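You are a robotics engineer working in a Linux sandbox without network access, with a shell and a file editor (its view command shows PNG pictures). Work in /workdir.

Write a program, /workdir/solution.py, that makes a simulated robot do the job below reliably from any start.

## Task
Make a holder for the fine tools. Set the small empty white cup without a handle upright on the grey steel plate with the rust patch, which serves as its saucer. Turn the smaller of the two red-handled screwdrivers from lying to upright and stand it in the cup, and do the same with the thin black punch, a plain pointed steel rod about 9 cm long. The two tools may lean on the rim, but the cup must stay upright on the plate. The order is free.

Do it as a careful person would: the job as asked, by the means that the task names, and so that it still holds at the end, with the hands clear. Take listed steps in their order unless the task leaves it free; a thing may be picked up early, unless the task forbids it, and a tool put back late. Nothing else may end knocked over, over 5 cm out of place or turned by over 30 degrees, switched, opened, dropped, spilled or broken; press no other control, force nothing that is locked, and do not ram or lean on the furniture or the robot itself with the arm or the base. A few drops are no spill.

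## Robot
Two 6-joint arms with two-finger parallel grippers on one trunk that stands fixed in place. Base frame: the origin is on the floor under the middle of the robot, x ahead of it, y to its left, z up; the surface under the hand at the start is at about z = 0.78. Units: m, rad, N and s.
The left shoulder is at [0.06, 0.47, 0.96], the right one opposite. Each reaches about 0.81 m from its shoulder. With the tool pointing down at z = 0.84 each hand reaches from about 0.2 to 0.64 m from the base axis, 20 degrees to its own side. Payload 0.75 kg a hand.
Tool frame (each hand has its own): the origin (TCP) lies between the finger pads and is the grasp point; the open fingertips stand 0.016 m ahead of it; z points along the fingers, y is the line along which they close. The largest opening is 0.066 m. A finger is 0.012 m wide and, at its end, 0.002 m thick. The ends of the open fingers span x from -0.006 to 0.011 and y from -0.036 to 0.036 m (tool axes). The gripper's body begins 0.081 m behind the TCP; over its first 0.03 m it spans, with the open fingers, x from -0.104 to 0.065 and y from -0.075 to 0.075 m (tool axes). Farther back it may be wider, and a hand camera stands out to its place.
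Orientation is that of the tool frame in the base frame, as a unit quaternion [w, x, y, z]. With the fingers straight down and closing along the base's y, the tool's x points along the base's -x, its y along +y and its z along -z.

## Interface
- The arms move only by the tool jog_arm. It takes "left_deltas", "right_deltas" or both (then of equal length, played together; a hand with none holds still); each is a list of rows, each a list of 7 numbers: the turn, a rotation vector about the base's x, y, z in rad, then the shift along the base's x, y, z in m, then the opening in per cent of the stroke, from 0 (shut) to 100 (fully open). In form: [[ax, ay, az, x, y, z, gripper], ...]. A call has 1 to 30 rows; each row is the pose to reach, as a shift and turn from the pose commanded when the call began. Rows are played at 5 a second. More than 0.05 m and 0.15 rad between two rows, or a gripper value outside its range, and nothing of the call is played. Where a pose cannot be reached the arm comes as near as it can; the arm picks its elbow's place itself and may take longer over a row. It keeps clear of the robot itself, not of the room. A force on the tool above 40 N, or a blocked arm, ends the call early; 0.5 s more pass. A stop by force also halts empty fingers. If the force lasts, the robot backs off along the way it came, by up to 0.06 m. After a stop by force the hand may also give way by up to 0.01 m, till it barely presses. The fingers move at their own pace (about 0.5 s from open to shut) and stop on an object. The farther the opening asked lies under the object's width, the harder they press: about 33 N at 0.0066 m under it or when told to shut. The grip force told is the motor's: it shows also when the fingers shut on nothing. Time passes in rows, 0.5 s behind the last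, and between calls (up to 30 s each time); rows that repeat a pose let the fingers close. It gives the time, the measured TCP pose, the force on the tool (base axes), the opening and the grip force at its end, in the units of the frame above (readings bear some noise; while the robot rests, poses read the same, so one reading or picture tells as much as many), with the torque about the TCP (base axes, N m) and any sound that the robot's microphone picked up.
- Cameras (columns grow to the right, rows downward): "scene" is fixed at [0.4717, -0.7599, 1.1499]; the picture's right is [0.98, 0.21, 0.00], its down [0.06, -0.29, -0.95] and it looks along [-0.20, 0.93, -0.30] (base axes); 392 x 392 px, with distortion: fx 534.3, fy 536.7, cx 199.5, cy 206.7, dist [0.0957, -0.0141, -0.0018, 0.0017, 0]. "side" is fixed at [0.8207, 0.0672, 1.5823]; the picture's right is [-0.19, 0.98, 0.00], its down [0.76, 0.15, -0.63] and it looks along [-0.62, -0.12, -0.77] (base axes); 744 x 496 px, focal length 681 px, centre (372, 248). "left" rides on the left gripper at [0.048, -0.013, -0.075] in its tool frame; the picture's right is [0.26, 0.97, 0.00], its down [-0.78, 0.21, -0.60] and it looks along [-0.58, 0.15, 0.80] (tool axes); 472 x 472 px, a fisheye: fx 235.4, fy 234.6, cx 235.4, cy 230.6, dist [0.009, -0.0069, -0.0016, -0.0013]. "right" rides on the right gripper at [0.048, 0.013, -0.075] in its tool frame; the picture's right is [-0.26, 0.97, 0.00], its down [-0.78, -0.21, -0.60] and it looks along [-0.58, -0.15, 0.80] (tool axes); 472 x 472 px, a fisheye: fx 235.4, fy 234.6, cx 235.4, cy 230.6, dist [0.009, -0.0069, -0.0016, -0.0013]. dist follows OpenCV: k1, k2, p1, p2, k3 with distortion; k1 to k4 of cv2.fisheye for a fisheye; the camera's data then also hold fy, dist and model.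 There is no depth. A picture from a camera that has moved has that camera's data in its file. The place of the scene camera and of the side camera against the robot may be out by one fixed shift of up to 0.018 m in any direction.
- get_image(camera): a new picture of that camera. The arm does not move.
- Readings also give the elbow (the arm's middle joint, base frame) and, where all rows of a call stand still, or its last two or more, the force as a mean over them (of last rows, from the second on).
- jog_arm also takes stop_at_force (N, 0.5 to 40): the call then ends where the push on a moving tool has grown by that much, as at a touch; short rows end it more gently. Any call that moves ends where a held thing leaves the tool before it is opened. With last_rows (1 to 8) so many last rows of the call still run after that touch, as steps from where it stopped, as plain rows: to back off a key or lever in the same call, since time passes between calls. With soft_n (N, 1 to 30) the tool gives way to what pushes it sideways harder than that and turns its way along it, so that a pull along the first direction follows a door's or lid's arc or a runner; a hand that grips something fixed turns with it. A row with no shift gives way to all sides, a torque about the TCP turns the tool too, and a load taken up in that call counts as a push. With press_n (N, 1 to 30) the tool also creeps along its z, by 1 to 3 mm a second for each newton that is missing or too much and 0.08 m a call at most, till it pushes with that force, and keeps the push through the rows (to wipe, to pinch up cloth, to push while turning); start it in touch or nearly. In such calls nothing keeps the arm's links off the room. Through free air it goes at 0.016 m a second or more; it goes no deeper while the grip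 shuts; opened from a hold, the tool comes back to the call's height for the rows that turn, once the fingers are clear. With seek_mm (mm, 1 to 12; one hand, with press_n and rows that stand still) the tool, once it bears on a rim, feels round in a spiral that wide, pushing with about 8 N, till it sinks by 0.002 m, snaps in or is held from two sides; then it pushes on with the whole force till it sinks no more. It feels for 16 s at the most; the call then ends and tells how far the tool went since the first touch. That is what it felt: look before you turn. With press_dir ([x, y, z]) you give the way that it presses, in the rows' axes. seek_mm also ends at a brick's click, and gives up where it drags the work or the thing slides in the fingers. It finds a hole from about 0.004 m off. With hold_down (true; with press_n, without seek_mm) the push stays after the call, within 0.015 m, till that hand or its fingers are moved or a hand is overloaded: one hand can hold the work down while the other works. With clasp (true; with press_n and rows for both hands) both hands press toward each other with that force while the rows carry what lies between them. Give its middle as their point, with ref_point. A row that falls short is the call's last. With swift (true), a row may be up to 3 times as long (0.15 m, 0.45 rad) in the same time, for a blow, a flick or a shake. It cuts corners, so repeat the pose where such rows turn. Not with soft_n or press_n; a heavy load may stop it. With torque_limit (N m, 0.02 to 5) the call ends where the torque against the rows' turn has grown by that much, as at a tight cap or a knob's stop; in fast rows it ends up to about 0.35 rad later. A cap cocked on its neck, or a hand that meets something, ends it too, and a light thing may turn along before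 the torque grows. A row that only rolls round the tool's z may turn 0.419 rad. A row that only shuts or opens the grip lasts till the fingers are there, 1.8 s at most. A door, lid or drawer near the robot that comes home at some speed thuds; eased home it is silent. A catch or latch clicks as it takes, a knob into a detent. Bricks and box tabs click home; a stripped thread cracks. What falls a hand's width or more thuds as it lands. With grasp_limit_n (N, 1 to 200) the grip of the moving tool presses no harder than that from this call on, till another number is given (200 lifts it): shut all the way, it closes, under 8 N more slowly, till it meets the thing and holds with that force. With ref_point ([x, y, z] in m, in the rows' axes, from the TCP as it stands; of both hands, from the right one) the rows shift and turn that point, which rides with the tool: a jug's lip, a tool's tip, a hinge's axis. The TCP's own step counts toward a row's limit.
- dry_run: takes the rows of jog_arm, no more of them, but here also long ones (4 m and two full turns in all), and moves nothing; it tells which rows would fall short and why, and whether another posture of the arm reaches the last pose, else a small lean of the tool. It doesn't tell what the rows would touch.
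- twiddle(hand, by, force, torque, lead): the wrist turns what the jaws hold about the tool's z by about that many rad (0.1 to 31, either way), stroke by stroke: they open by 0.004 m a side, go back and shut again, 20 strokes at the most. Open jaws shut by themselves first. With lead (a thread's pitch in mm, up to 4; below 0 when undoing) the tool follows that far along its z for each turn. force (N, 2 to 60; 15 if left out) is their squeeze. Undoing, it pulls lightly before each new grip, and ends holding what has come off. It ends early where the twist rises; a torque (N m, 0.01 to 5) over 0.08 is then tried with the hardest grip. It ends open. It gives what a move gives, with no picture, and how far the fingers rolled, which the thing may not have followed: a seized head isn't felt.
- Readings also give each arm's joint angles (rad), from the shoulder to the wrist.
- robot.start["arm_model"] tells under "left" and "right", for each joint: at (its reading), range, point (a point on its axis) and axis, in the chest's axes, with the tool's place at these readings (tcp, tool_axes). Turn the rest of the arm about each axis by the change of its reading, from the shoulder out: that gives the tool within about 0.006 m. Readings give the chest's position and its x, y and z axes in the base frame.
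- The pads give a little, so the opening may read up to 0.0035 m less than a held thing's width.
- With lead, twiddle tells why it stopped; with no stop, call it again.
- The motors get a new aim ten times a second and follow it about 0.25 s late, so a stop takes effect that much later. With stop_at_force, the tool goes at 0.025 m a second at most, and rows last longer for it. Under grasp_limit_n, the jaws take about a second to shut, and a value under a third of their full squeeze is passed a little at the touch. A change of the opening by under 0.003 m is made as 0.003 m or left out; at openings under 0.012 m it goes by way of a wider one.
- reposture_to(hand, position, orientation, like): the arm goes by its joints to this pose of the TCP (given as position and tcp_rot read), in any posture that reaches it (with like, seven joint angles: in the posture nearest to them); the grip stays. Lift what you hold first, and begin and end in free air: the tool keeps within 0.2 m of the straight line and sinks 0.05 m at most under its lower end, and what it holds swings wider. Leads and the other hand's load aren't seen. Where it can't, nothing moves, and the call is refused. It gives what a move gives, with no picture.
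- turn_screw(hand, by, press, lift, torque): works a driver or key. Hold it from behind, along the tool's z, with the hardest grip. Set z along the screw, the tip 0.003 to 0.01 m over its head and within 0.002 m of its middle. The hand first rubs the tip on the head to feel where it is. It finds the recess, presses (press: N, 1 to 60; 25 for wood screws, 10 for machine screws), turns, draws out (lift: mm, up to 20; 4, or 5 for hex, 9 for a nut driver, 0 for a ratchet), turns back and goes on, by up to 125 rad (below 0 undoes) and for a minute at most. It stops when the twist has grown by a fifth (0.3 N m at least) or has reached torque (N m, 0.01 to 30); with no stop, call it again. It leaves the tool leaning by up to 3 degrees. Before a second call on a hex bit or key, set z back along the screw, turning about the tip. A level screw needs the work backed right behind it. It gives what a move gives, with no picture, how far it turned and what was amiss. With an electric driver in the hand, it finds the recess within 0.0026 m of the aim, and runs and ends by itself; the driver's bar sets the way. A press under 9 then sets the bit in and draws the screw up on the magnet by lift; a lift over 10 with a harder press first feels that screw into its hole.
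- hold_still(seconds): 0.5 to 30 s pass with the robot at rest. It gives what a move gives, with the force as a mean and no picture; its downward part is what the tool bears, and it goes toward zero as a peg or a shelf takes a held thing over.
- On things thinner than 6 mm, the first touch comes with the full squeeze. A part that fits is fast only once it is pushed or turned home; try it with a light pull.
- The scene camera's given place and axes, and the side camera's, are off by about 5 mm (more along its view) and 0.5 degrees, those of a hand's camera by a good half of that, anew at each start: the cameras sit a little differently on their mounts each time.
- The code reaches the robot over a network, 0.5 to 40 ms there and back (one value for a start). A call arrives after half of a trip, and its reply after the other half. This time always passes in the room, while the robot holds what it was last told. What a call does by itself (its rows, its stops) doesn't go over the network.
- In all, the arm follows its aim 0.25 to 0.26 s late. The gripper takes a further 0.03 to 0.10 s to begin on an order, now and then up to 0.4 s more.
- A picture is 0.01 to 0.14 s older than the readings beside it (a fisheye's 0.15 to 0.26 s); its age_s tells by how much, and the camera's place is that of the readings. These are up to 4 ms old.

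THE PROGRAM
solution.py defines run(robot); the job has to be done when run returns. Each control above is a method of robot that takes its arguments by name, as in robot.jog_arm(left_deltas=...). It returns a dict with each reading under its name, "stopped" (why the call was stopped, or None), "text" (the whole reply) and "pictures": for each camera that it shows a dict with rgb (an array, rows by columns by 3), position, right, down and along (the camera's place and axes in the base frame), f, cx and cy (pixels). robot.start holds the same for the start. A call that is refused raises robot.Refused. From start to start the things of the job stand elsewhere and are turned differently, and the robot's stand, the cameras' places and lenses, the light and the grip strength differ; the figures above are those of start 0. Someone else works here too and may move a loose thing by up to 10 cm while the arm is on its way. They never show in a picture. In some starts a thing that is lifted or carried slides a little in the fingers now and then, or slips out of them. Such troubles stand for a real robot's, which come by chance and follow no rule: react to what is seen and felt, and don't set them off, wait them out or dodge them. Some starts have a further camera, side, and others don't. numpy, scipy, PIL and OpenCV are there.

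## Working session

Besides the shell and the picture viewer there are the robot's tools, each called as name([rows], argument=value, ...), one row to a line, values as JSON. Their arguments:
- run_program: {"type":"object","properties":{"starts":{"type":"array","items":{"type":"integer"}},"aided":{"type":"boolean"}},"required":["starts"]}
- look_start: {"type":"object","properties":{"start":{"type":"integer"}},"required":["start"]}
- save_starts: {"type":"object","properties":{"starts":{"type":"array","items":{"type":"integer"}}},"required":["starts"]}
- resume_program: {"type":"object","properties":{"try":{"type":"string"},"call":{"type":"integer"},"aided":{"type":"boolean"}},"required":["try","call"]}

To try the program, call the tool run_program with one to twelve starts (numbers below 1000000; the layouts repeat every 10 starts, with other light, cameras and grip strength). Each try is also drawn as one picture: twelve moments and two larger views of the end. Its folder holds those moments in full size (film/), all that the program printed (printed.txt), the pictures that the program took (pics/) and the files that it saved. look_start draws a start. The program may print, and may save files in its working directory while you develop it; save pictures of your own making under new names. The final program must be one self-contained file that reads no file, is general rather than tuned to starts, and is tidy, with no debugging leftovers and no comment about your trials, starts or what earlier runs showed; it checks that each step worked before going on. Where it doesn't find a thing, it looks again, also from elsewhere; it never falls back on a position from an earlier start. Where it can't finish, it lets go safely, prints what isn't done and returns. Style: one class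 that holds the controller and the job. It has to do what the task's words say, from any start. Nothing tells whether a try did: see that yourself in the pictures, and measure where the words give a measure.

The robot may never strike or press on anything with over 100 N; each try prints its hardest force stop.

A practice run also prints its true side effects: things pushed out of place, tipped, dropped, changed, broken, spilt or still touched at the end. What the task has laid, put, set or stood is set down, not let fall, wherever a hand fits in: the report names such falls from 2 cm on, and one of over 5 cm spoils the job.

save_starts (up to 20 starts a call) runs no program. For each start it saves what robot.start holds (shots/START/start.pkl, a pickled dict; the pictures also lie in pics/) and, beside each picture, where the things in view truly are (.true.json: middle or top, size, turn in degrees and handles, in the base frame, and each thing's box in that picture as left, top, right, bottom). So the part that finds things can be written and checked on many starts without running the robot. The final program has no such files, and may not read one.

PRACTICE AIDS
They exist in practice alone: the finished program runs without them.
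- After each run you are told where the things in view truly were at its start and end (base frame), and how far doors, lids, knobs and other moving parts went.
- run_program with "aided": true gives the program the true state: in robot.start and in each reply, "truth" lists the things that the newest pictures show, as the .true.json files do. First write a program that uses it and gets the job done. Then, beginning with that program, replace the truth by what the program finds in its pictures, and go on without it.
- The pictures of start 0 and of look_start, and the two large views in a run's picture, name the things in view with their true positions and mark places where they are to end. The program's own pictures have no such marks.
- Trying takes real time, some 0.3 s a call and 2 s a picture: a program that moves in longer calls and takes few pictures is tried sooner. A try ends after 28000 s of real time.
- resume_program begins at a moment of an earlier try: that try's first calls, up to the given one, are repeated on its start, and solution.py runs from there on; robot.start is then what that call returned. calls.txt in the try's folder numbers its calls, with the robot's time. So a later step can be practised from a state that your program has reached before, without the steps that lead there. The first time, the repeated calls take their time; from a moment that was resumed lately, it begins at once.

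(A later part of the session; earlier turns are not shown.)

```bash
cd /workdir && sed -n 335,364p src/a_geom.py && cat src/b_see.py
```

```text
def tie_views(first, second, points):
    """Turns matched bench points into rays of the two cameras, which outlast a calibration."""
    views = (first, second)
    spread = np.hypot(*[footprint(view, points[:, k]) for k, view in enumerate(views)])
    return SimpleNamespace(
        views=views, spread=0.0002 + 0.3 * spread, weight=min(1.0, np.sqrt(12 / len(points))),
        rays=[unit(points[:, k] - view.position) @ view.axes for k, view in enumerate(views)])


def fit_calibration(ties, calibration):
    """The errors of arms, cameras and bench height under which the tied rays meet on the bench."""
    views = {id(view): view for tie in ties for view in tie.views}

    def misses(errors):
        poses = {key: camera_pose(view, errors) for key, view in views.items()}
        out = []
        for tie in ties:
            hits = [hit_level(poses[id(view)][0], rays @ poses[id(view)][1].T, BENCH_Z)
                    for view, rays in zip(tie.views, tie.rays)]
            out.append((hits[0] - hits[1])[:, :2] / tie.spread[:, None])
        return np.concatenate(out)

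    weights = np.concatenate([np.full(len(tie.spread), tie.weight) for tie in ties])
    for limit in (30.0, 4.0, 2.0):
        trust = weights / np.sqrt(1 + (misses(calibration) ** 2).sum(1) / limit ** 2)
        fit = least_squares(
            lambda x: np.r_[(misses(x) * trust[:, None]).ravel(), x / CALIBRATION_SPREAD],
            calibration, x_scale=CALIBRATION_SPREAD, max_nfev=2)
        calibration = fit.x
    return calibration


# -------------------------------------------------------------------------------- perception
# A thing is found by laying its model over a picture in many poses at once and scoring how well
# the picture bears each out.  Its marks are the cup's base and rim, the plate's middle, or a
# tool's butt and tip.

SEARCH_CELL = 0.003
NEARBY = 0.015  # the radius of a search that only confirms a known place
CUP_LEVELS = np.array([BENCH_Z, BENCH_Z + PLATE_HEIGHT])


def thing_at(marks, quality=0.0, **more):
    return SimpleNamespace(marks=np.array(marks), quality=quality, **more)


def tube(ends, radius):
    """Points round both ends of a cylinder."""
    first = unit(np.cross(ends[1] - ends[0], [0.36, 0.48, 0.8]))
    second = unit(np.cross(ends[1] - ends[0], first))
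    ring = level(np.arange(0, 2 * np.pi, np.pi / 8))[:, :2] @ np.array([first, second])
    return np.concatenate([end + radius * ring for end in ends])


def solid(name, marks):
    return tube(marks, CUP_RADIUS if name == "cup" else TOOLS[name].radius)


def over_plate(plate, points, margin=0.0):
    return (np.abs((points - plate.marks[0]) @ plate.axes)[..., :2] < PLATE_SIZE / 2 - margin).all(-1)


def layers(view, hidden, *images):
    """Stacks images with a last layer that tells what neither fingers nor hidden solids cover."""
    return np.dstack([*images, view.free * ~covered(view, hidden, 3)]).astype(np.float32)


def ramp(value, low, high):
    return np.clip((value - low) / (high - low), 0, 1)


def all_pairs(first, second):
    """Each row of first joined with each row, or number, of second."""
    return np.c_[np.repeat(first, len(second), 0),
                 second[np.tile(np.arange(len(second)), len(first))]]


def climb(score, pose, steps):
    """Improves a pose by trying all sums of the steps, which shrink when none helps."""
    moves = np.array(list(product((0, -1, 1), repeat=len(steps)))) @ steps
    for size, reach in ((1, 0.002), (0.5, 0.0014), (0.25, 0.0008), (0.1, 0.0008)):
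        for _ in range(12):
            scores = score(pose + size * moves, reach)
            pose = pose + size * moves[scores.argmax()]
            if scores.argmax() == 0:
                break
    return scores.max(), pose


def best_fit(score, seeds, steps, tries=3):
    """Climbs from the best few seeds that lie apart; returns score and pose of the winner."""
    scores = np.concatenate([score(seeds[i:i + 2000], 0.002) for i in range(0, len(seeds), 2000)])
    fits = []
    while len(fits) < tries and scores.max() > -np.inf:
        seed = seeds[scores.argmax()]
        fits.append(climb(score, seed, steps))
        scores[gap(seeds, seed) < 0.015] = -np.inf
    return max(fits, key=lambda fit: fit[0])


def search_places(view, z, known, radius):
    """A grid of places at height z, and which are well in view and within radius of known."""
    grid = bench_grid(SEARCH_CELL, z)
    wanted = (footprint(view, grid) < 0.003) & (sample(view, view.free, grid) > 0.5)
    if known is not None:
        wanted = (wanted | (radius == NEARBY)) & (gap(grid, known.marks.mean(0)) < radius)
    return grid, wanted


def colour_share(view, image, body):
    _, colour, free = np.moveaxis(sample(view, image, body), -1, 0)
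    return ((colour * free).sum(-1) + 0.3) / (free.sum(-1) + 0.4)


def agreement(view, image, outline, reach, least_seen):
    """The share of each outline at which the image steps up, looking reach to both sides of it.

    An outline is its points, their outward directions, and points that show the thing's colour."""
    edge, normal, body = outline
    pixels = to_pixels(view, edge)
    across = to_pixels(view, edge + reach * normal) - pixels + 1e-6
    across *= np.maximum(1, 1.2 / np.linalg.norm(across, axis=-1, keepdims=True))
    inner, outer = read_pixels(image, pixels - across), read_pixels(image, pixels + across)
    seen = inner[..., 2] * outer[..., 2]
    found = (seen * np.maximum(np.tanh(inner[..., 0] - outer[..., 0]), -0.3)).sum(-1)
    share = found / np.maximum(seen.sum(-1), least_seen * seen.shape[-1])
    return share * np.minimum(colour_share(view, image, body) / 0.75, 1)


def cup_outline(poses, camera):
    """A pose is the middle of the rim and the lean of the axis along x and y."""
    rim = poses[:, None, :3]
    axis = unit(np.concatenate([poses[:, None, 3:], np.ones((len(poses), 1, 1))], -1))
    toward = camera - rim - ((camera - rim) * axis).sum(-1, keepdims=True) * axis + 1e-9
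    tangent = np.arccos(np.minimum(CUP_RADIUS / np.linalg.norm(toward, axis=-1), 1))
    far = tangent + (2 * np.pi - 2 * tangent) * np.linspace(0, 1, 18)
    lip = np.tile(np.arange(20) * np.pi / 10, (len(poses), 1))
    angle = np.c_[far, lip, tangent * np.repeat([1, -1], 7), tangent * np.linspace(-0.9, 0.9, 8)]
    radial = (np.cos(angle)[..., None] * unit(toward)
              + np.sin(angle)[..., None] * np.cross(axis, unit(toward)))
    radius = np.repeat([CUP_RADIUS, CUP_BORE, CUP_RADIUS], [18, 20, 22])[:, None]
    depth = np.r_[np.zeros(38), np.tile(np.linspace(0.1, 0.9, 7), 2), np.full(8, 0.99)]
    edge = rim + radius * radial - (depth * (tangent > 0))[..., None] * CUP_HEIGHT * axis
    body = np.concatenate([rim + 0.0255 * radial[:, 18:38:3],
                           rim + CUP_RADIUS * radial[:, -6:-2] - 0.04 * axis], 1)
    return edge, np.where(radius == CUP_BORE, -radial, radial), body


def cup_image(view, hidden):
    white = (np.abs(view.green) < 0.17) & (np.abs(view.warm - 0.12) < 0.2) & (view.light > -0.1)
    return layers(view, hidden, view.light / 0.25 - np.clip(view.green, 0, 1) / 0.4, white)


def fit_cup(view, image, rims, least_seen, standing=True):
    """Fits the cup, with its height and lean left free, from the best of these places of its rim."""
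    def score(poses, reach):
        value = agreement(view, image, cup_outline(poses, view.position), reach, least_seen)
        hovering = np.abs(poses[:, 2:3] - CUP_HEIGHT - CUP_LEVELS).min(1)
        return value - 0.45 * np.hypot(*poses[:, 3:].T) - 4 * standing * np.minimum(hovering, 0.01)

    rim = best_fit(score, all_pairs(rims, np.zeros((1, 2))), 0.002 * np.eye(5)[:2])[1][:3]
    steps = np.diag([0.002, 0.002, 0, 0.04, 0.04])
    steps[2, :3] = 0.003 * unit(view.position - rim)
    leans = np.array(list(product(np.linspace(-0.3, 0.3, 9), repeat=2)))
    quality, pose = best_fit(score, all_pairs(rim[None], leans), steps)
    return thing_at([pose[:3] - CUP_HEIGHT * unit(np.r_[pose[3:], 1]), pose[:3]], quality)


def find_cup(view, known, radius, hidden):
    image = cup_image(view, hidden)
    rims = np.concatenate([grid[wanted] for grid, wanted in (
        search_places(view, floor + CUP_HEIGHT, known, radius) for floor in CUP_LEVELS)])
    if len(rims):
        rims = rims[colour_share(view, image, rims[:, None] + 0.0255 * level(np.arange(6))) > 0.6]
    return fit_cup(view, image, rims, 0.7) if len(rims) else None


def find_held_cup(view, rim):
    """The cup in the fingers, which may have slid from where its rim is thought."""
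    shifts = np.array(list(product(*2 * [np.arange(-0.009, 0.01, 0.003)],
                                   np.arange(-0.021, 0.007, 0.003))))
    return fit_cup(view, cup_image(view, ()), rim + shifts, 0.6, standing=False)


def plate_outline(poses, camera):
    """A pose is x, y and yaw.  Sides that face the camera end at the bench, others at the top."""
    centre = np.c_[poses[:, :2], np.full(len(poses), BENCH_Z + PLATE_HEIGHT)][:, None]
    axes = np.stack([level(poses[:, 2]), level(poses[:, 2] + np.pi / 2)], 1)
    outward = np.repeat([[1, 0], [-1, 0], [0, 1], [0, -1]], 9, axis=0)
    spots = outward + np.abs(outward[:, ::-1]) * np.tile(np.linspace(-0.88, 0.88, 9), 4)[:, None]
    edge, normal = centre + spots * PLATE_SIZE / 2 @ axes, outward @ axes
    edge[..., 2] -= PLATE_HEIGHT * (((camera - edge) * normal).sum(-1) > 0)
    return edge, normal, centre + spots[::2] * PLATE_SIZE * 0.42 @ axes


def find_plate(view, known, radius, hidden):
    """The plate: a grey rectangle round a patch of rust, or close to where it is known to be."""
    grey = (np.abs(view.green + 0.04) < 0.17) & (np.abs(view.warm - 0.14) < 0.14) & (view.light > 0)
    rust = (np.abs(view.green + 0.5) < 0.3) & (np.abs(view.warm - 0.3) < 0.15)
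    image = layers(view, hidden, -np.clip(view.green, 0, 1) / 0.15, grey)
    grid, wanted = search_places(view, BENCH_Z + PLATE_HEIGHT, known, radius)
    if radius != NEARBY:
        wanted = grown(wanted & (sample(view, rust.astype(np.float32), grid) > 0.9), 10)
    if not wanted[::2, ::2].any():
        return None
    seeds = all_pairs(grid[::2, ::2][wanted[::2, ::2]][:, :2], np.radians(np.arange(0, 180, 7.5)))
    seeds = seeds[colour_share(view, image, plate_outline(seeds, view.position)[2]) > 0.6]
    if not len(seeds):
        return None

    def score(poses, reach):
        return agreement(view, image, plate_outline(poses, view.position), 1.7 * reach,
                         0.5 if radius == NEARBY else 0.65)

    quality, (x, y, yaw) = best_fit(score, seeds, np.diag([0.003, 0.003, 0.05]))
    return thing_at([(x, y, BENCH_Z + PLATE_HEIGHT)], quality, axes=rot_z(yaw))


def tool_image(view, name, hidden):
    """Layers: three colour measures; the colour of the tool's body; that of any part of it."""
    grey = ramp(np.abs(view.green + 0.02), 0.24, 0.1) * ramp(np.abs(view.warm - 0.1), 0.3, 0.18)
    if name == "punch":
        body = anywhere = grey * ramp(view.light, 0.95, 0.65)
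    else:
        body = ramp(view.green, -0.15, -0.55) * ramp(view.warm + 0.3 * view.green, 0.2, 0.05)
        anywhere = np.maximum(body, grey * ramp(view.light, 0.1, 0.4))
    return layers(view, hidden, view.green / 0.15, view.warm / 0.15, view.light / 0.4,
                  body, anywhere)


def standing_out(colours, flanks):
    """From 0 to 1: how far colours are from every blend of the two flanks beside them."""
    offset, span = colours - flanks[..., :1, :], flanks[..., 1:, :] - flanks[..., :1, :]
    share = np.clip((offset * span).sum(-1) / ((span * span).sum(-1) + 1e-6), 0, 1)
    return ramp(np.linalg.norm(offset - share[..., None] * span, axis=-1), 0.4, 1.3)


def likeness(view, image, name, butt, way, reach, least_seen, on_mat):
    """How well the picture matches the silhouette of a tool, for many butts and ways to the tip.

    A pixel counts as tool if it has the tool's colour and stands out from the flanks beside it.
    on_mat is the share of the tool that should have the mat beside it."""
    kind, coarse = TOOLS[name], reach > 0.0015
    along = np.arange(-0.007, kind.length + 0.008, 0.0066 if coarse else 0.002)[:, None]
    across = (kind.radius + 0.0045) * np.linspace(-1, 1, 5 if coarse else 13)
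    middle = butt[:, None] + along * way[:, None]
    sight = middle - view.position
    side = unit(np.cross(way[:, None], sight))
    soft = 0.5 * reach + 0.7 * np.linalg.norm(sight, axis=-1)[..., None] / view.focal[0]
    seen = sample(view, image, middle[:, :, None] + across[:, None] * side[:, :, None])
    flanks, spine = seen[:, :, [0, -1]], len(across) // 2
    found = seen[..., 4] * standing_out(seen[..., :3], flanks[..., :3])

    def band(offset, low, high):
        return (np.tanh((offset - low) / soft) - np.tanh((offset - high) / soft)) / 2

    def mean(values, low, high):
        weight = free * ((along > low) & (along < high)) + 1e-6
        return (weight * values).sum(1) / weight.sum(1)

    radius = np.interp(along, *kind.profile)
    shape = band(across, -radius, radius) * band(along, 0, kind.length)
    stress = np.where((along < 0.006) | (along > kind.length - 0.02), 2.0, 1.0)
    free = seen[..., 5].min(2, keepdims=True)
    telling = stress * free * (1 - 0.8 * (seen[..., 4] - found)[:, :, spine, None])
    shown, whole = (telling * shape ** 2).sum((1, 2)), (stress * shape ** 2).sum((1, 2))
    match = (shown - (telling * (found - shape) ** 2).sum((1, 2))) / np.maximum(shown, least_seen * whole)
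    body = mean(seen[:, :, spine], 0.1 * kind.body, 0.9 * kind.body)
    point = mean(seen[:, :, spine, 4:5], kind.length - 0.024, kind.length - 0.006)[:, 0]
    return (match - ramp(body[:, 3], 0.7, 0.2) - 0.15 * ramp(point, 0.5, 0.1)
            - 0.4 * ramp(np.abs(0.4 * body[:, 2] - kind.light) - kind.light_range, 0, 0.3)
            - 0.6 * ramp(mean(flanks[..., 3], 0, kind.body).max(1), 0.2, 0.7)
            - 0.6 * ramp(0.75 * on_mat - mean(flanks[..., 0] > 0.6, 0, kind.length).mean(1), 0, 0.5))


def resting(kind, poses, plate):
    """Butts and ways of a tool that lies at x, y and yaw: on the bench, the plate, or both."""
    way = level(poses[:, 2])
    butt = np.c_[poses[:, :2], np.full(len(poses), BENCH_Z + kind.radius)] - kind.body / 2 * way
    if plate is None:
        return butt, way, 1.0
    along = np.linspace(0, kind.length, 23)
    over = over_plate(plate, butt[:, None] + along[:, None] * way[:, None])
    rest = along[np.where(over, np.abs(along - kind.balance), np.inf).argmin(1)]
    flat = over[:, np.abs(along - kind.balance).argmin()]
    low_end = np.where(rest > kind.balance, 0, kind.length)
    slope = np.where(over.any(1) & ~flat, PLATE_HEIGHT / (rest - low_end + 1e-9), 0)
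    butt[:, 2] += np.where(flat, PLATE_HEIGHT, -slope * low_end)
    return butt, unit(way + slope[:, None] * UP), 1 - over.mean(1)


def lying_seeds(view, image, name, known, radius, plate):
    """Poses in which a lying tool's body would cover a slender patch of its colour."""
    kind = TOOLS[name]
    grid, wanted = search_places(view, BENCH_Z + kind.radius, known, radius)
    colour = sample(view, image, grid)[..., 3]
    slender = (colour > 0.5) & (cv2.blur(colour, (7, 7)) < 0.7)
    if plate is not None and name == "punch":
        slender |= over_plate(plate, grid, -0.006) & (sample(view, view.light, grid) < 0.25)
    seeds = all_pairs(grid[wanted & slender][:, :2], np.radians(np.arange(0, 360, 5)))
    if not len(seeds):
        return seeds
    butt, way, _ = resting(kind, seeds, None)
    along = kind.body * np.linspace(0.1, 0.9, 5)[:, None]
    body = sample(view, image, butt[:, None] + along * way[:, None])
    return seeds[(body[..., 3] * body[..., 5]).sum(1) > 0.55 * body[..., 5].sum(1) + 0.3]


def find_lying_tool(view, name, known, radius, hidden, plate):
    """A tool that lies flat.  Close to a known place it counts as unmoved where its ends are hid."""
    kind, image = TOOLS[name], tool_image(view, name, hidden)

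    def score(poses, reach):
        butt, way, on_mat = resting(kind, poses, plate)
        if radius != NEARBY:
            return likeness(view, image, name, butt, way, reach, 0.95, on_mat)
        return (likeness(view, image, name, butt, way, reach, 0.7, on_mat)
                - 12 * np.abs(((butt - known.marks[0]) * way).sum(1)))

    def refine(pose):
        along, across = level(pose[2]), level(pose[2] + np.pi / 2)
        return climb(score, pose, np.array([0.004 * along, 0.001 * across, 0.03 * UP]))

    if radius == NEARBY:
        way = unit(known.marks[1] - known.marks[0])
        shifts = np.arange(-0.008, 0.009, 0.002)[:, None] * np.cross(UP, way)
        seeds = all_pairs((known.marks[0] + kind.body / 2 * way + shifts)[:, :2],
                          bearing(way) + np.radians(np.arange(-12, 13, 3)))
        quality, pose = refine(seeds[score(seeds, 0.002).argmax()])
    else:
        seeds = lying_seeds(view, image, name, known, radius, plate)
        if not len(seeds):
            return None
        pose = best_fit(score, seeds, np.diag([0.002, 0.002, 0.04]))[1]
        quality, pose = max(refine(pose), refine(pose + np.pi * UP), key=lambda fit: fit[0])
    (butt,), (way,), _ = resting(kind, pose[None], plate)
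    return thing_at([butt, butt + kind.length * way], quality)


def evidence(view, image, name, butt, way, start):
    """For many poses of a tool: by how many pixels its spine is borne out, and how many are seen.

    A wrong colour counts against a pose; the right one counts where it stands out from the
    flanks.  So a background of the tool's own colour says nothing either way.  The punch, which
    mirrors the ceiling as it lies, looks black when it is upright."""
    kind = TOOLS[name]
    along = np.linspace(start, min(kind.body, kind.length - 0.01), 36)[:, None]
    spine = butt[:, None] + along * way[:, None]
    side = unit(np.cross(way[:, None], spine - view.position))
    across = np.interp(along, *kind.profile) * [-0.4, 0, 0.4, -1, 1] + [0, 0, 0, -0.003, 0.003]
    pixels = to_pixels(view, spine[:, :, None] + across[..., None] * side[:, :, None])
    core, flanks = np.split(read_pixels(image, pixels), [3], axis=2)
    if name == "punch":
        clear = ramp(flanks[..., 2].min(-1, keepdims=True) - core[..., 2], 0.2, 1.0)
        possible = np.maximum(clear, ramp(core[..., 2], -0.6, -1.6))
    else:
        possible = core[..., 3]
        clear = possible * standing_out(core[..., :3], flanks[..., :3])
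    length = core[..., 5].min(-1) * np.linalg.norm(np.gradient(pixels[:, :, 1], axis=1), axis=-1)
    return (length * (clear + possible - 1).mean(-1)).sum(1), length.sum(1)


def cup_wall(view, cup):
    """The pixels in which the cup's wall hides its inside."""
    points = solid("cup", cup.marks)
    return covered(view, [points], 2) & ~covered(view, [tube(cup.marks, CUP_BORE)[16:]], -1)


def find_held_tool(view, held, tcp, axes, cup):
    """A tool in the fingers, seen from the side: it may have slid and swung about the pinch.

    Its marks, as given and as returned, are in the tool frame.  The third number of a pose takes
    up the small error between the hands.  The cup is given if the tool reaches into it."""
    way, image = unit(held.marks[1] - held.marks[0]), tool_image(view, held.name, ())
    overhang = (PINCH - held.marks[0]) @ way
    if cup is not None:
        image[..., -1] *= ~cup_wall(view, cup)

    def butt_and_way(poses):
        swung = Rotation.from_rotvec(poses[:, 1:2] * [0, -1, 0]).apply(way)
        return held.marks[0] + overhang * way + (poses[:, :1] - overhang) * swung, swung

    def weigh(poses):
        butt, swung = butt_and_way(poses)
        butt = butt + poses[:, 2:] * np.cross(way, [0, 1, 0])
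        return evidence(view, image, held.name, tcp + butt @ axes.T, swung @ axes.T,
                        overhang + 0.01)

    def score(poses, _):
        # Slide and swing mostly go the way of gravity.
        return weigh(poses)[0] - np.maximum(poses * (500, 4, 400), -poses * (2000, 12, 400)).sum(1)

    swings = np.radians(np.arange(-10, 105, 2)) - np.arctan2(way[2], way[0])
    seeds = np.array(list(product((0, 0.005, 0.01), swings, np.arange(-0.006, 0.007, 0.002))))
    pose = climb(score, seeds[score(seeds, None).argmax()], np.diag([0.002, 0.03, 0.002]))[1]
    (butt,), (swung,) = butt_and_way(pose[None])
    (found,), (seen,) = weigh(pose[None])
    return thing_at([butt, butt + TOOLS[held.name].length * swung], found / max(seen, 15))


def find_standing_tool(sightings, name):
    """A tool that stands tip down on the floor of the cup; a sighting is a view and the cup in it."""
    kind, images = TOOLS[name], []
    for view, cup in sightings:
        images.append(tool_image(view, name, ()))
        images[-1][..., -1] *= ~cup_wall(view, cup)
        if name == "punch":
            images[-1][..., -1] *= ~grown(tool_image(view, "screwdriver", ())[..., 3] > 0.5, 2)

    def butt_and_way(poses, cup):
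        foot = cup.marks[0] + np.c_[poses[:, :2], np.full(len(poses), CUP_FLOOR)]
        way = unit(foot - cup.marks[1] - np.c_[poses[:, 2:], np.zeros(len(poses))])
        return foot - kind.length * way, way

    def weigh(poses):
        return np.array([evidence(view, image, name, *butt_and_way(poses, cup), 0.0)
                         for (view, cup), image in zip(sightings, images)])

    def score(poses, _):
        outside = (np.maximum(np.hypot(*poses[:, :2].T) - CUP_BORE, 0)
                   + np.maximum(np.hypot(*poses[:, 2:].T) + kind.radius - CUP_BORE, 0))
        return weigh(poses)[:, 0].sum(0) - 5000 * outside

    feet = np.array(list(product(np.arange(-0.021, 0.022, 0.0035), repeat=2)))
    leans = (CUP_BORE - kind.radius) * level(np.radians(np.arange(0, 360, 10)))[:, :2]
    seeds = np.r_[all_pairs(feet, leans), np.c_[feet, feet]]  # on the rim, or balanced upright
    pose = best_fit(score, seeds, 0.002 * np.eye(4), 2)[1]
    (butt,), (way,) = butt_and_way(pose[None], sightings[-1][1])
    found, seen = weigh(pose[None]).sum(0)[:, 0]
    return thing_at([butt, butt + kind.length * way], found / max(seen, 30 * len(sightings)))
```

```bash
cd /workdir && sed -n 1,45p src/c_job.py; echo ......; sed -n 329,640p src/c_job.py
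```

```text
# --------------------------------------------------------------------------------------- job

FAST, SLOW, CREEP = 0.028, 0.012, 0.005  # m per row
ROOM_CELL, ROOM_HEIGHT = 0.01, 0.16
MARGIN = 0.015 * np.array([[1, 1, -1], [1, -1, -1], [-1, 1, -1], [-1, -1, -1]])
# Outlooks over the bench: x, y to the hand's own side, z, heading to its own side, tilt.
SURVEY = ((0.40, 0.30, 1.04, -20, 0), (0.38, 0.16, 0.99, -85, -12), (0.40, 0.08, 0.98, -35, 28),
          (0.36, 0.05, 0.98, -5, 0))
PARKED = (0.27, 0.40, 1.10, -20, 0)
# The quality that a fit needs: anywhere, and close to where the thing was seen before.
LEAST_QUALITY = {"cup": (0.68, 0.45), "plate": (0.62, 0.5), "punch": (0.75, 0.7),
                 "screwdriver": (0.7, 0.62)}
GRIP_WIDTH = {"cup": (0.044, 0.060), "punch": (0.003, 0.009), "screwdriver": (0.007, 0.014)}
CUP_GRIP_DEPTH = 0.018
TRIES = 10  # for each of the three steps


def cheapest(options):
    return min(options, key=lambda option: option.cost)


def clear_opening(name):
    """The opening at which the fingers pass a thing on both sides."""
    return STROKE if name == "cup" else 2 * TOOLS[name].radius + 0.014


class ToolHolderJob:
    """Controls both arms and does the job.  A step that fails raises RuntimeError."""

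    def __init__(self, robot):
        self.robot = robot
        self.reading = robot.start
        self.calibration = np.zeros(len(CALIBRATION_SPREAD))
        self.views = [make_view(robot.start["pictures"][hand], hand, robot.start) for hand in HANDS]
        self.ties = []
        self.mount = {}
        for view in self.views:
            tcp, axes = forward(view.hand, view.q)
            self.mount[view.hand] = (view.position - tcp) @ axes
        self.sag = {hand: JOINT_SAG.copy() for hand in HANDS}
        self.aim = {hand: self.joints(hand) + JOINT_SAG for hand in HANDS}
        self.adrift = set()  # hands whose commanded pose a stop has changed
        self.opening = {hand: STROKE for hand in HANDS}
......

    def survey(self):
        """Looks over the bench with both hands, calibrates, and finds the things."""
        for hand in HANDS:
            self.make_way_for(hand)
            for outlook in SURVEY:
                self.travel(hand, *self.outlook(hand, *outlook))
                self.look(hand)
        for reach in (0.045, 0.025, 0.008):
            self.ties = []
            self.calibrate(list(combinations(self.views, 2)), reach)
        grid = bench_grid(TEXTURE_CELL, BENCH_Z)
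        cover = np.max([view.texture[1] for view in self.views], axis=0).mean(1)
        self.bench_front = grid[np.argmax(cover > 0.5 * cover.max()), 0, 0] - 0.005
        for view in self.views:
            self.note_room(view)
        for name in LEAST_QUALITY:
            self.pick_out(name, self.views[2:])

    def pick_out(self, name, views, leniency=0.0):
        """Notes the thing's best fit in these views, if there is one; sharp views count more."""
        fits = [(thing.quality - 80 * footprint(view, thing.marks[0]), thing) for view in views
                if (thing := self.spot(name, view, leniency=leniency))]
        if fits:
            self.things[name] = max(fits, key=lambda fit: fit[0])[1]

    def spot(self, name, view, known=None, radius=0.0, leniency=0.0):
        """Looks for a thing in a view, within radius of where it was known, or anywhere."""
        hidden = [solid(held.name, self.in_base(hand, held.marks))
                  for hand, held in self.held.items()]
        other = OTHER[view.hand]
        if view is self.views[-1] and not self.is_parked(other):
            hidden += [self.in_base(other, part)
                       for part in hand_parts(self.reading[other + "_opening"])]
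        if name != "cup" and "cup" in self.things:
            hidden.append(solid("cup", self.things["cup"].marks))
        hidden += self.mistaken.get(name, [])
        if name == "cup":
            thing = find_cup(view, known, radius, hidden)
        elif name == "plate":
            thing = find_plate(view, known, radius, hidden)
        else:
            thing = find_lying_tool(view, name, known, radius, hidden, self.things.get("plate"))
        least = LEAST_QUALITY[name][radius == NEARBY] - leniency
        return thing if thing and thing.quality > least else None

    def update(self, name, view):
        """Measures a thing anew in a view; returns how far it has moved, inf if it isn't seen."""
        old = self.things[name]
        near, new = self.spot(name, view, old, NEARBY), self.spot(name, view, old, 0.15)
        if near and (new is None or new.quality < near.quality + 0.05):
            new = near
        if new is None:
            return np.inf
        self.things[name] = new
        if name == "plate":
            self.note_clear(over_plate(new, self.room))
        return np.linalg.norm(new.marks - old.marks, axis=1).max()

    def vantage(self, hand, target, sight, tilts, distances, penalty):
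        """The handiest pose in which the camera sees target along sight (tool frame)."""
        body, now, options = hand_points(STROKE), self.joints(hand), []
        for swivel, (i, tilt), (j, distance) in product(range(-90, 91, 15), enumerate(tilts),
                                                        enumerate(distances)):
            axes = hand_axes(bearing(target - SHOULDER[hand]) + np.radians(swivel),
                             np.radians(tilt))
            camera = target - distance * axes @ unit(np.array(sight))
            position = camera - axes @ self.mount[hand]
            cost = self.strain(hand, (position, axes)) + 0.6 * (i + j) + self.is_parked(hand)
            if cost < np.inf:
                cost += 2 * self.crowding(body @ axes.T + position + MARGIN[:, None]).sum()
                cost += penalty(camera, position, axes)
                cost += 0.3 * np.abs(self.solve(hand, position, axes) - now).max()
            options.append(SimpleNamespace(cost=cost, hand=hand, position=position, axes=axes))
        return cheapest(options)

    def look_down_at(self, target, distance=0.16, used=(), tilts=(8, 18, -2, 30, 45)):
        """Takes a close picture of a place from above, from another side than the used views."""
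        def sameness(camera, *_):
            return sum(10 * ramp(np.linalg.norm(unit(camera - target) - unit(view.position - target)),
                                 0.025 * max(tilts[0], 20), 0) for view in used)

        pose = cheapest(self.vantage(hand, target, (-0.13, 0, 1), tilts,
                                     distance + np.array([0, 0.04, 0.1]), sameness)
                        for hand in HANDS)
        if pose.cost == np.inf:
            raise RuntimeError(f"no hand gets a view of {target.round(3)}")
        self.make_way_for(pose.hand)
        self.travel(pose.hand, pose.position, pose.axes, STROKE)
        return self.look(pose.hand)

    def search(self, name):
        """Looks over the whole bench again for a thing."""
        self.things.pop(name, None)
        views = []
        for hand in sorted(HANDS, key=self.is_parked):
            self.make_way_for(hand)
            for outlook in SURVEY:
                self.travel(hand, *self.outlook(hand, *outlook), STROKE)
                views.append(self.look(hand))
            self.pick_out(name, views[-len(SURVEY):])
            if name in self.things:
                return
        self.pick_out(name, views, leniency=0.15)
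        if name not in self.things:
            raise RuntimeError(f"the {name} was not found")

    def locate(self, name):
        """Finds a thing wherever it is now, and returns a close view of it."""
        used = []
        for distance in (0.16, 0.24, 0.18, None, 0.16, 0.20):
            if distance is None or name not in self.things:
                self.search(name)
            marks = self.things[name].marks
            target = at_height(marks.mean(0), marks[:, 2].max())
            used.append(self.look_down_at(target, distance or 0.16, used))
            change = self.update(name, used[-1])
            if change < 0.025:
                return used[-1]
            if change < np.inf:
                used = []
        marks = self.things.pop(name).marks
        if name in TOOLS:
            self.mistaken[name].append(solid(name, marks))
        raise RuntimeError(f"no clear view of the {name}")

    # ------------------------------------------------------------------------------ grasping

    def in_base(self, hand, points):
        position, axes = self.pose(hand)
        return position + points @ axes.T

    def approach(self, name, plan, heights, opening):
        """Lowers an open hand over a thing while pictures confirm its place; returns the grasp."""
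        for _ in range(5):
            grasp = plan()
            if grasp.cost == np.inf:
                raise RuntimeError(f"no hand can take the {name} as it is placed")
            hand = grasp.hand
            self.make_way_for(hand)
            self.travel(hand, grasp.position + heights[0] * UP, grasp.axes, STROKE)
            change = self.update(name, self.look(hand))
            checked = plan(grasp.choice) if change < 0.012 else None
            if checked and checked.cost < grasp.cost + 3:
                self.opening[hand] = opening
                self.play(hand, [self.aim[hand]] * 2)
                self.move(hand, checked.position + heights[1] * UP, checked.axes, 0.008)
                change = self.update(name, self.look(hand))
                checked = plan(grasp.choice) if change < 0.006 else None
                if checked and checked.cost < np.inf:
                    self.settle(hand, checked.position + heights[1] * UP, checked.axes)
                    return checked
                self.rise(hand, 0.04)
            if change == np.inf:
                self.locate(name)
        raise RuntimeError(f"the {name} did not stay in view")

    def holds(self, hand, name):
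        low, high = GRIP_WIDTH[name]
        return low < self.reading[hand + "_opening"] < high

    def take(self, hand, name):
        """Notes a thing as held, as it was last seen."""
        position, axes = self.pose(hand)
        self.held[hand] = thing_at((self.things[name].marks - position) @ axes, name=name)

    def update_held(self, hand, view):
        """Measures the held thing anew; returns how far it has slid, inf if it isn't made out."""
        held, (position, axes) = self.held[hand], self.pose(hand)
        if not self.holds(hand, held.name):
            raise RuntimeError(f"the {held.name} slipped out of the fingers")
        marks = self.in_base(hand, held.marks)
        if held.name == "cup":
            found = find_held_cup(view, marks[1])
            found.marks = (found.marks - position) @ axes
        else:
            cup = self.things["cup"]
            found = find_held_tool(view, held, position, axes,
                                   cup if marks[1, 2] < cup.marks[1, 2] else None)
        if found.quality < 0.45:
            return np.inf
        slid, held.marks = np.linalg.norm(found.marks - held.marks, axis=1).max(), found.marks
        return slid

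    def let_go(self, hand):
        """Opens the fingers just clear of the held thing and notes where that is."""
        held = self.held.pop(hand)
        self.things[held.name] = thing_at(self.in_base(hand, held.marks), quality=0.0)
        self.grip(hand, clear_opening(held.name))

    # ------------------------------------------------------------------------------- the cup

    def cup_seat(self):
        """Where on the plate the cup's base goes: a little toward the arm with the longer way."""
        plate = self.things["plate"]
        centre = plate.marks[0]
        far = max(SHOULDER.values(), key=lambda shoulder: gap(shoulder, centre))
        shift = unit(at_height(far - centre, 0)) * np.clip(gap(far, centre) - 0.74, 0, 0.015)
        limit = np.r_[PLATE_SIZE / 2 - CUP_RADIUS - 0.008, 0]
        return centre + plate.axes @ np.clip(shift @ plate.axes, -limit, limit)

    def cup_is_seated(self):
        base, rim = self.things["cup"].marks
        return (over_plate(self.things["plate"], rim, CUP_RADIUS - 0.002)
                and gap(base, rim) < 0.011)

    def plan_cup_grasp(self, choice=None):
        (base, rim), seat, body = self.things["cup"].marks, self.cup_seat(), hand_points(STROKE)
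        upright = aligning(UP, rim - base) if gap(base, rim) > 0.006 else np.eye(3)
        position, target = rim - CUP_GRIP_DEPTH * upright[:, 2], seat + (CUP_HEIGHT - CUP_GRIP_DEPTH) * UP
        plans = []
        for hand, tilt, swivel in ([choice] if choice else
                                   product(HANDS, (12, 0, 22, 32, 42), range(-90, 91, 15))):
            axes, seat_axes = [
                hand_axes(bearing(place - SHOULDER[hand]) + np.radians(swivel), np.radians(tilt))
                for place in (base, seat)]
            axes = upright @ axes
            cost = self.strain(hand, (position, axes), (position + 0.06 * UP, axes),
                               (target, seat_axes), (target + 0.06 * UP, seat_axes))
            if cost < np.inf:
                cost += 0.03 * abs(tilt - 10) + 0.01 * abs(swivel)
                cost += self.crowding(body @ axes.T + position + 0.02 * UP, mind_cup=False)
                cost += sum(3 * ramp(abs((tool.marks[0] - rim) @ axes[:, 1]), 0.01, 0.025)
                            for tool in self.stood.values())
            plans.append(SimpleNamespace(cost=cost, hand=hand, position=position, axes=axes,
                                         seat_axes=seat_axes, choice=(hand, tilt, swivel)))
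        return cheapest(plans)

    def cup_pose(self, hand, axes, place):
        """The pose near these axes in which the held cup stands upright on a place."""
        base, rim = self.held[hand].marks
        if gap(axes @ rim, axes @ base) > 0.002:
            axes = aligning(axes @ (rim - base), UP) @ axes
        return place - axes @ base, axes

    def carry_cup(self, hand, axes, place):
        """Brings the held cup, low and slowly, to just over a place."""
        position, axes = self.cup_pose(hand, axes, at_height(place, BENCH_Z + 0.021))
        self.travel(hand, position, axes, step=SLOW)
        self.settle(hand, position, axes, 0.003)

    def lower_cup(self, hand, axes, place):
        position, axes = self.cup_pose(hand, axes, place)
        self.move(hand, position - 0.002 * UP, axes, 0.003)
        self.let_go(hand)
        self.rise(hand, 0.055, 0.007)

    def set_cup_on_plate(self):
        grasp = self.approach("cup", self.plan_cup_grasp, (0.06, 0.04), STROKE)
        hand, axes = grasp.hand, grasp.axes
        self.move(hand, grasp.position, axes, CREEP)
        self.settle(hand, grasp.position, axes, 0.003)
        if self.update("cup", self.look(hand)) > 0.006:
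            raise RuntimeError("the cup is not between the fingers")
        self.grip(hand, 0.0)
        if not self.holds(hand, "cup"):
            raise RuntimeError("the fingers did not close on the cup")
        self.take(hand, "cup")
        origin = self.held[hand].origin = self.things.pop("cup").marks[0]
        self.note_clear(gap(self.room, origin) < CUP_RADIUS + 0.02)
        self.move(hand, grasp.position + (BENCH_Z + 0.021 - origin[2]) * UP, axes, CREEP)
        self.update_held(hand, self.look(hand))
        for _ in range(4):
            self.carry_cup(hand, grasp.seat_axes, self.cup_seat())
            view = self.look(hand)
            slid, moved = self.update_held(hand, view), self.update("plate", view)
            if moved == np.inf:
                raise RuntimeError("the plate is not under the cup")
            if slid < 0.004 and moved < 0.005:
                return self.lower_cup(hand, grasp.seat_axes, self.cup_seat())
        raise RuntimeError("the cup did not come to rest over the plate")

    # ----------------------------------------------------------------------------- the tools

    def plan_tool_grasp(self, name, choice=None):
        """A pinch near the butt, best with the tip on the camera's side, so it can point down."""
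        (butt, tip), kind = self.things[name].marks, TOOLS[name]
        body, way, plans = hand_points(clear_opening(name)), unit(tip - butt), []
        pinch = butt + kind.grip_in * way
        for hand, sense, lean in [choice] if choice else product(HANDS, (1, -1), kind.leans):
            axes = hand_axes(bearing(-sense * way), -np.radians(lean))
            position = at_height(pinch - FINGERTIP * axes[:, 2],
                                 pinch[2] - kind.radius - (body @ axes[2]).min())
            cost = self.strain(hand, (position, axes), (position + 0.05 * UP, axes))
            if cost < np.inf:
                stand = self.plan_stand(hand, name, (np.array([butt, tip]) - position) @ axes)
                cost += self.crowding(body @ axes.T + position) + 0.7 * kind.leans.index(lean)
                cost += min(stand.cost, 25)
            plans.append(SimpleNamespace(cost=cost, hand=hand, position=position, axes=axes,
                                         choice=(hand, sense, lean)))
        return cheapest(plans)

    def plan_stand(self, hand, name, marks, swivels=range(-75, 76, 15)):
        """The pose in which a tool, held with these marks, stands in the cup clear of the other."""
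        rim, radius = self.things["cup"].marks[1], TOOLS[name].radius
        body, way = hand_points(clear_opening(name)), unit(marks[1] - marks[0])
        feet = rim - (CUP_HEIGHT - CUP_FLOOR - 0.002) * UP + np.concatenate(
            [r * level(np.arange(0, 2 * np.pi, np.pi / 8)) for r in (0, 0.005, 0.01, 0.014)])
        best = SimpleNamespace(cost=np.inf)
        for swivel, lean in product(swivels, (10, 4, -4, -10)):
            heading = bearing(rim - SHOULDER[hand]) + np.radians(swivel)
            axes = hand_axes(heading, np.arctan2(way[0], way[2]) - np.radians(lean))
            shafts = feet[:, None] - np.linspace(0, CUP_HEIGHT, 8)[:, None] * (axes @ way)
            room = CUP_BORE - gap(shafts, rim).max(1)
            for other, tool in self.stood.items():
                ends = tool.marks * [1, 1, 0]
                room = np.minimum(room, 0.004 + segment_distance(feet * [1, 1, 0], *ends))
                room = np.minimum(room, segment_distance(shafts, *tool.marks).min(1)
                                  - TOOLS[other].radius)
            merit = np.minimum(room - radius, 0.010) - 0.1 * gap(feet, rim)
            position = feet[merit.argmax()] - axes @ marks[1]
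            cost = self.strain(hand, (position, axes), (position + (CUP_HEIGHT + 0.012) * UP, axes))
```

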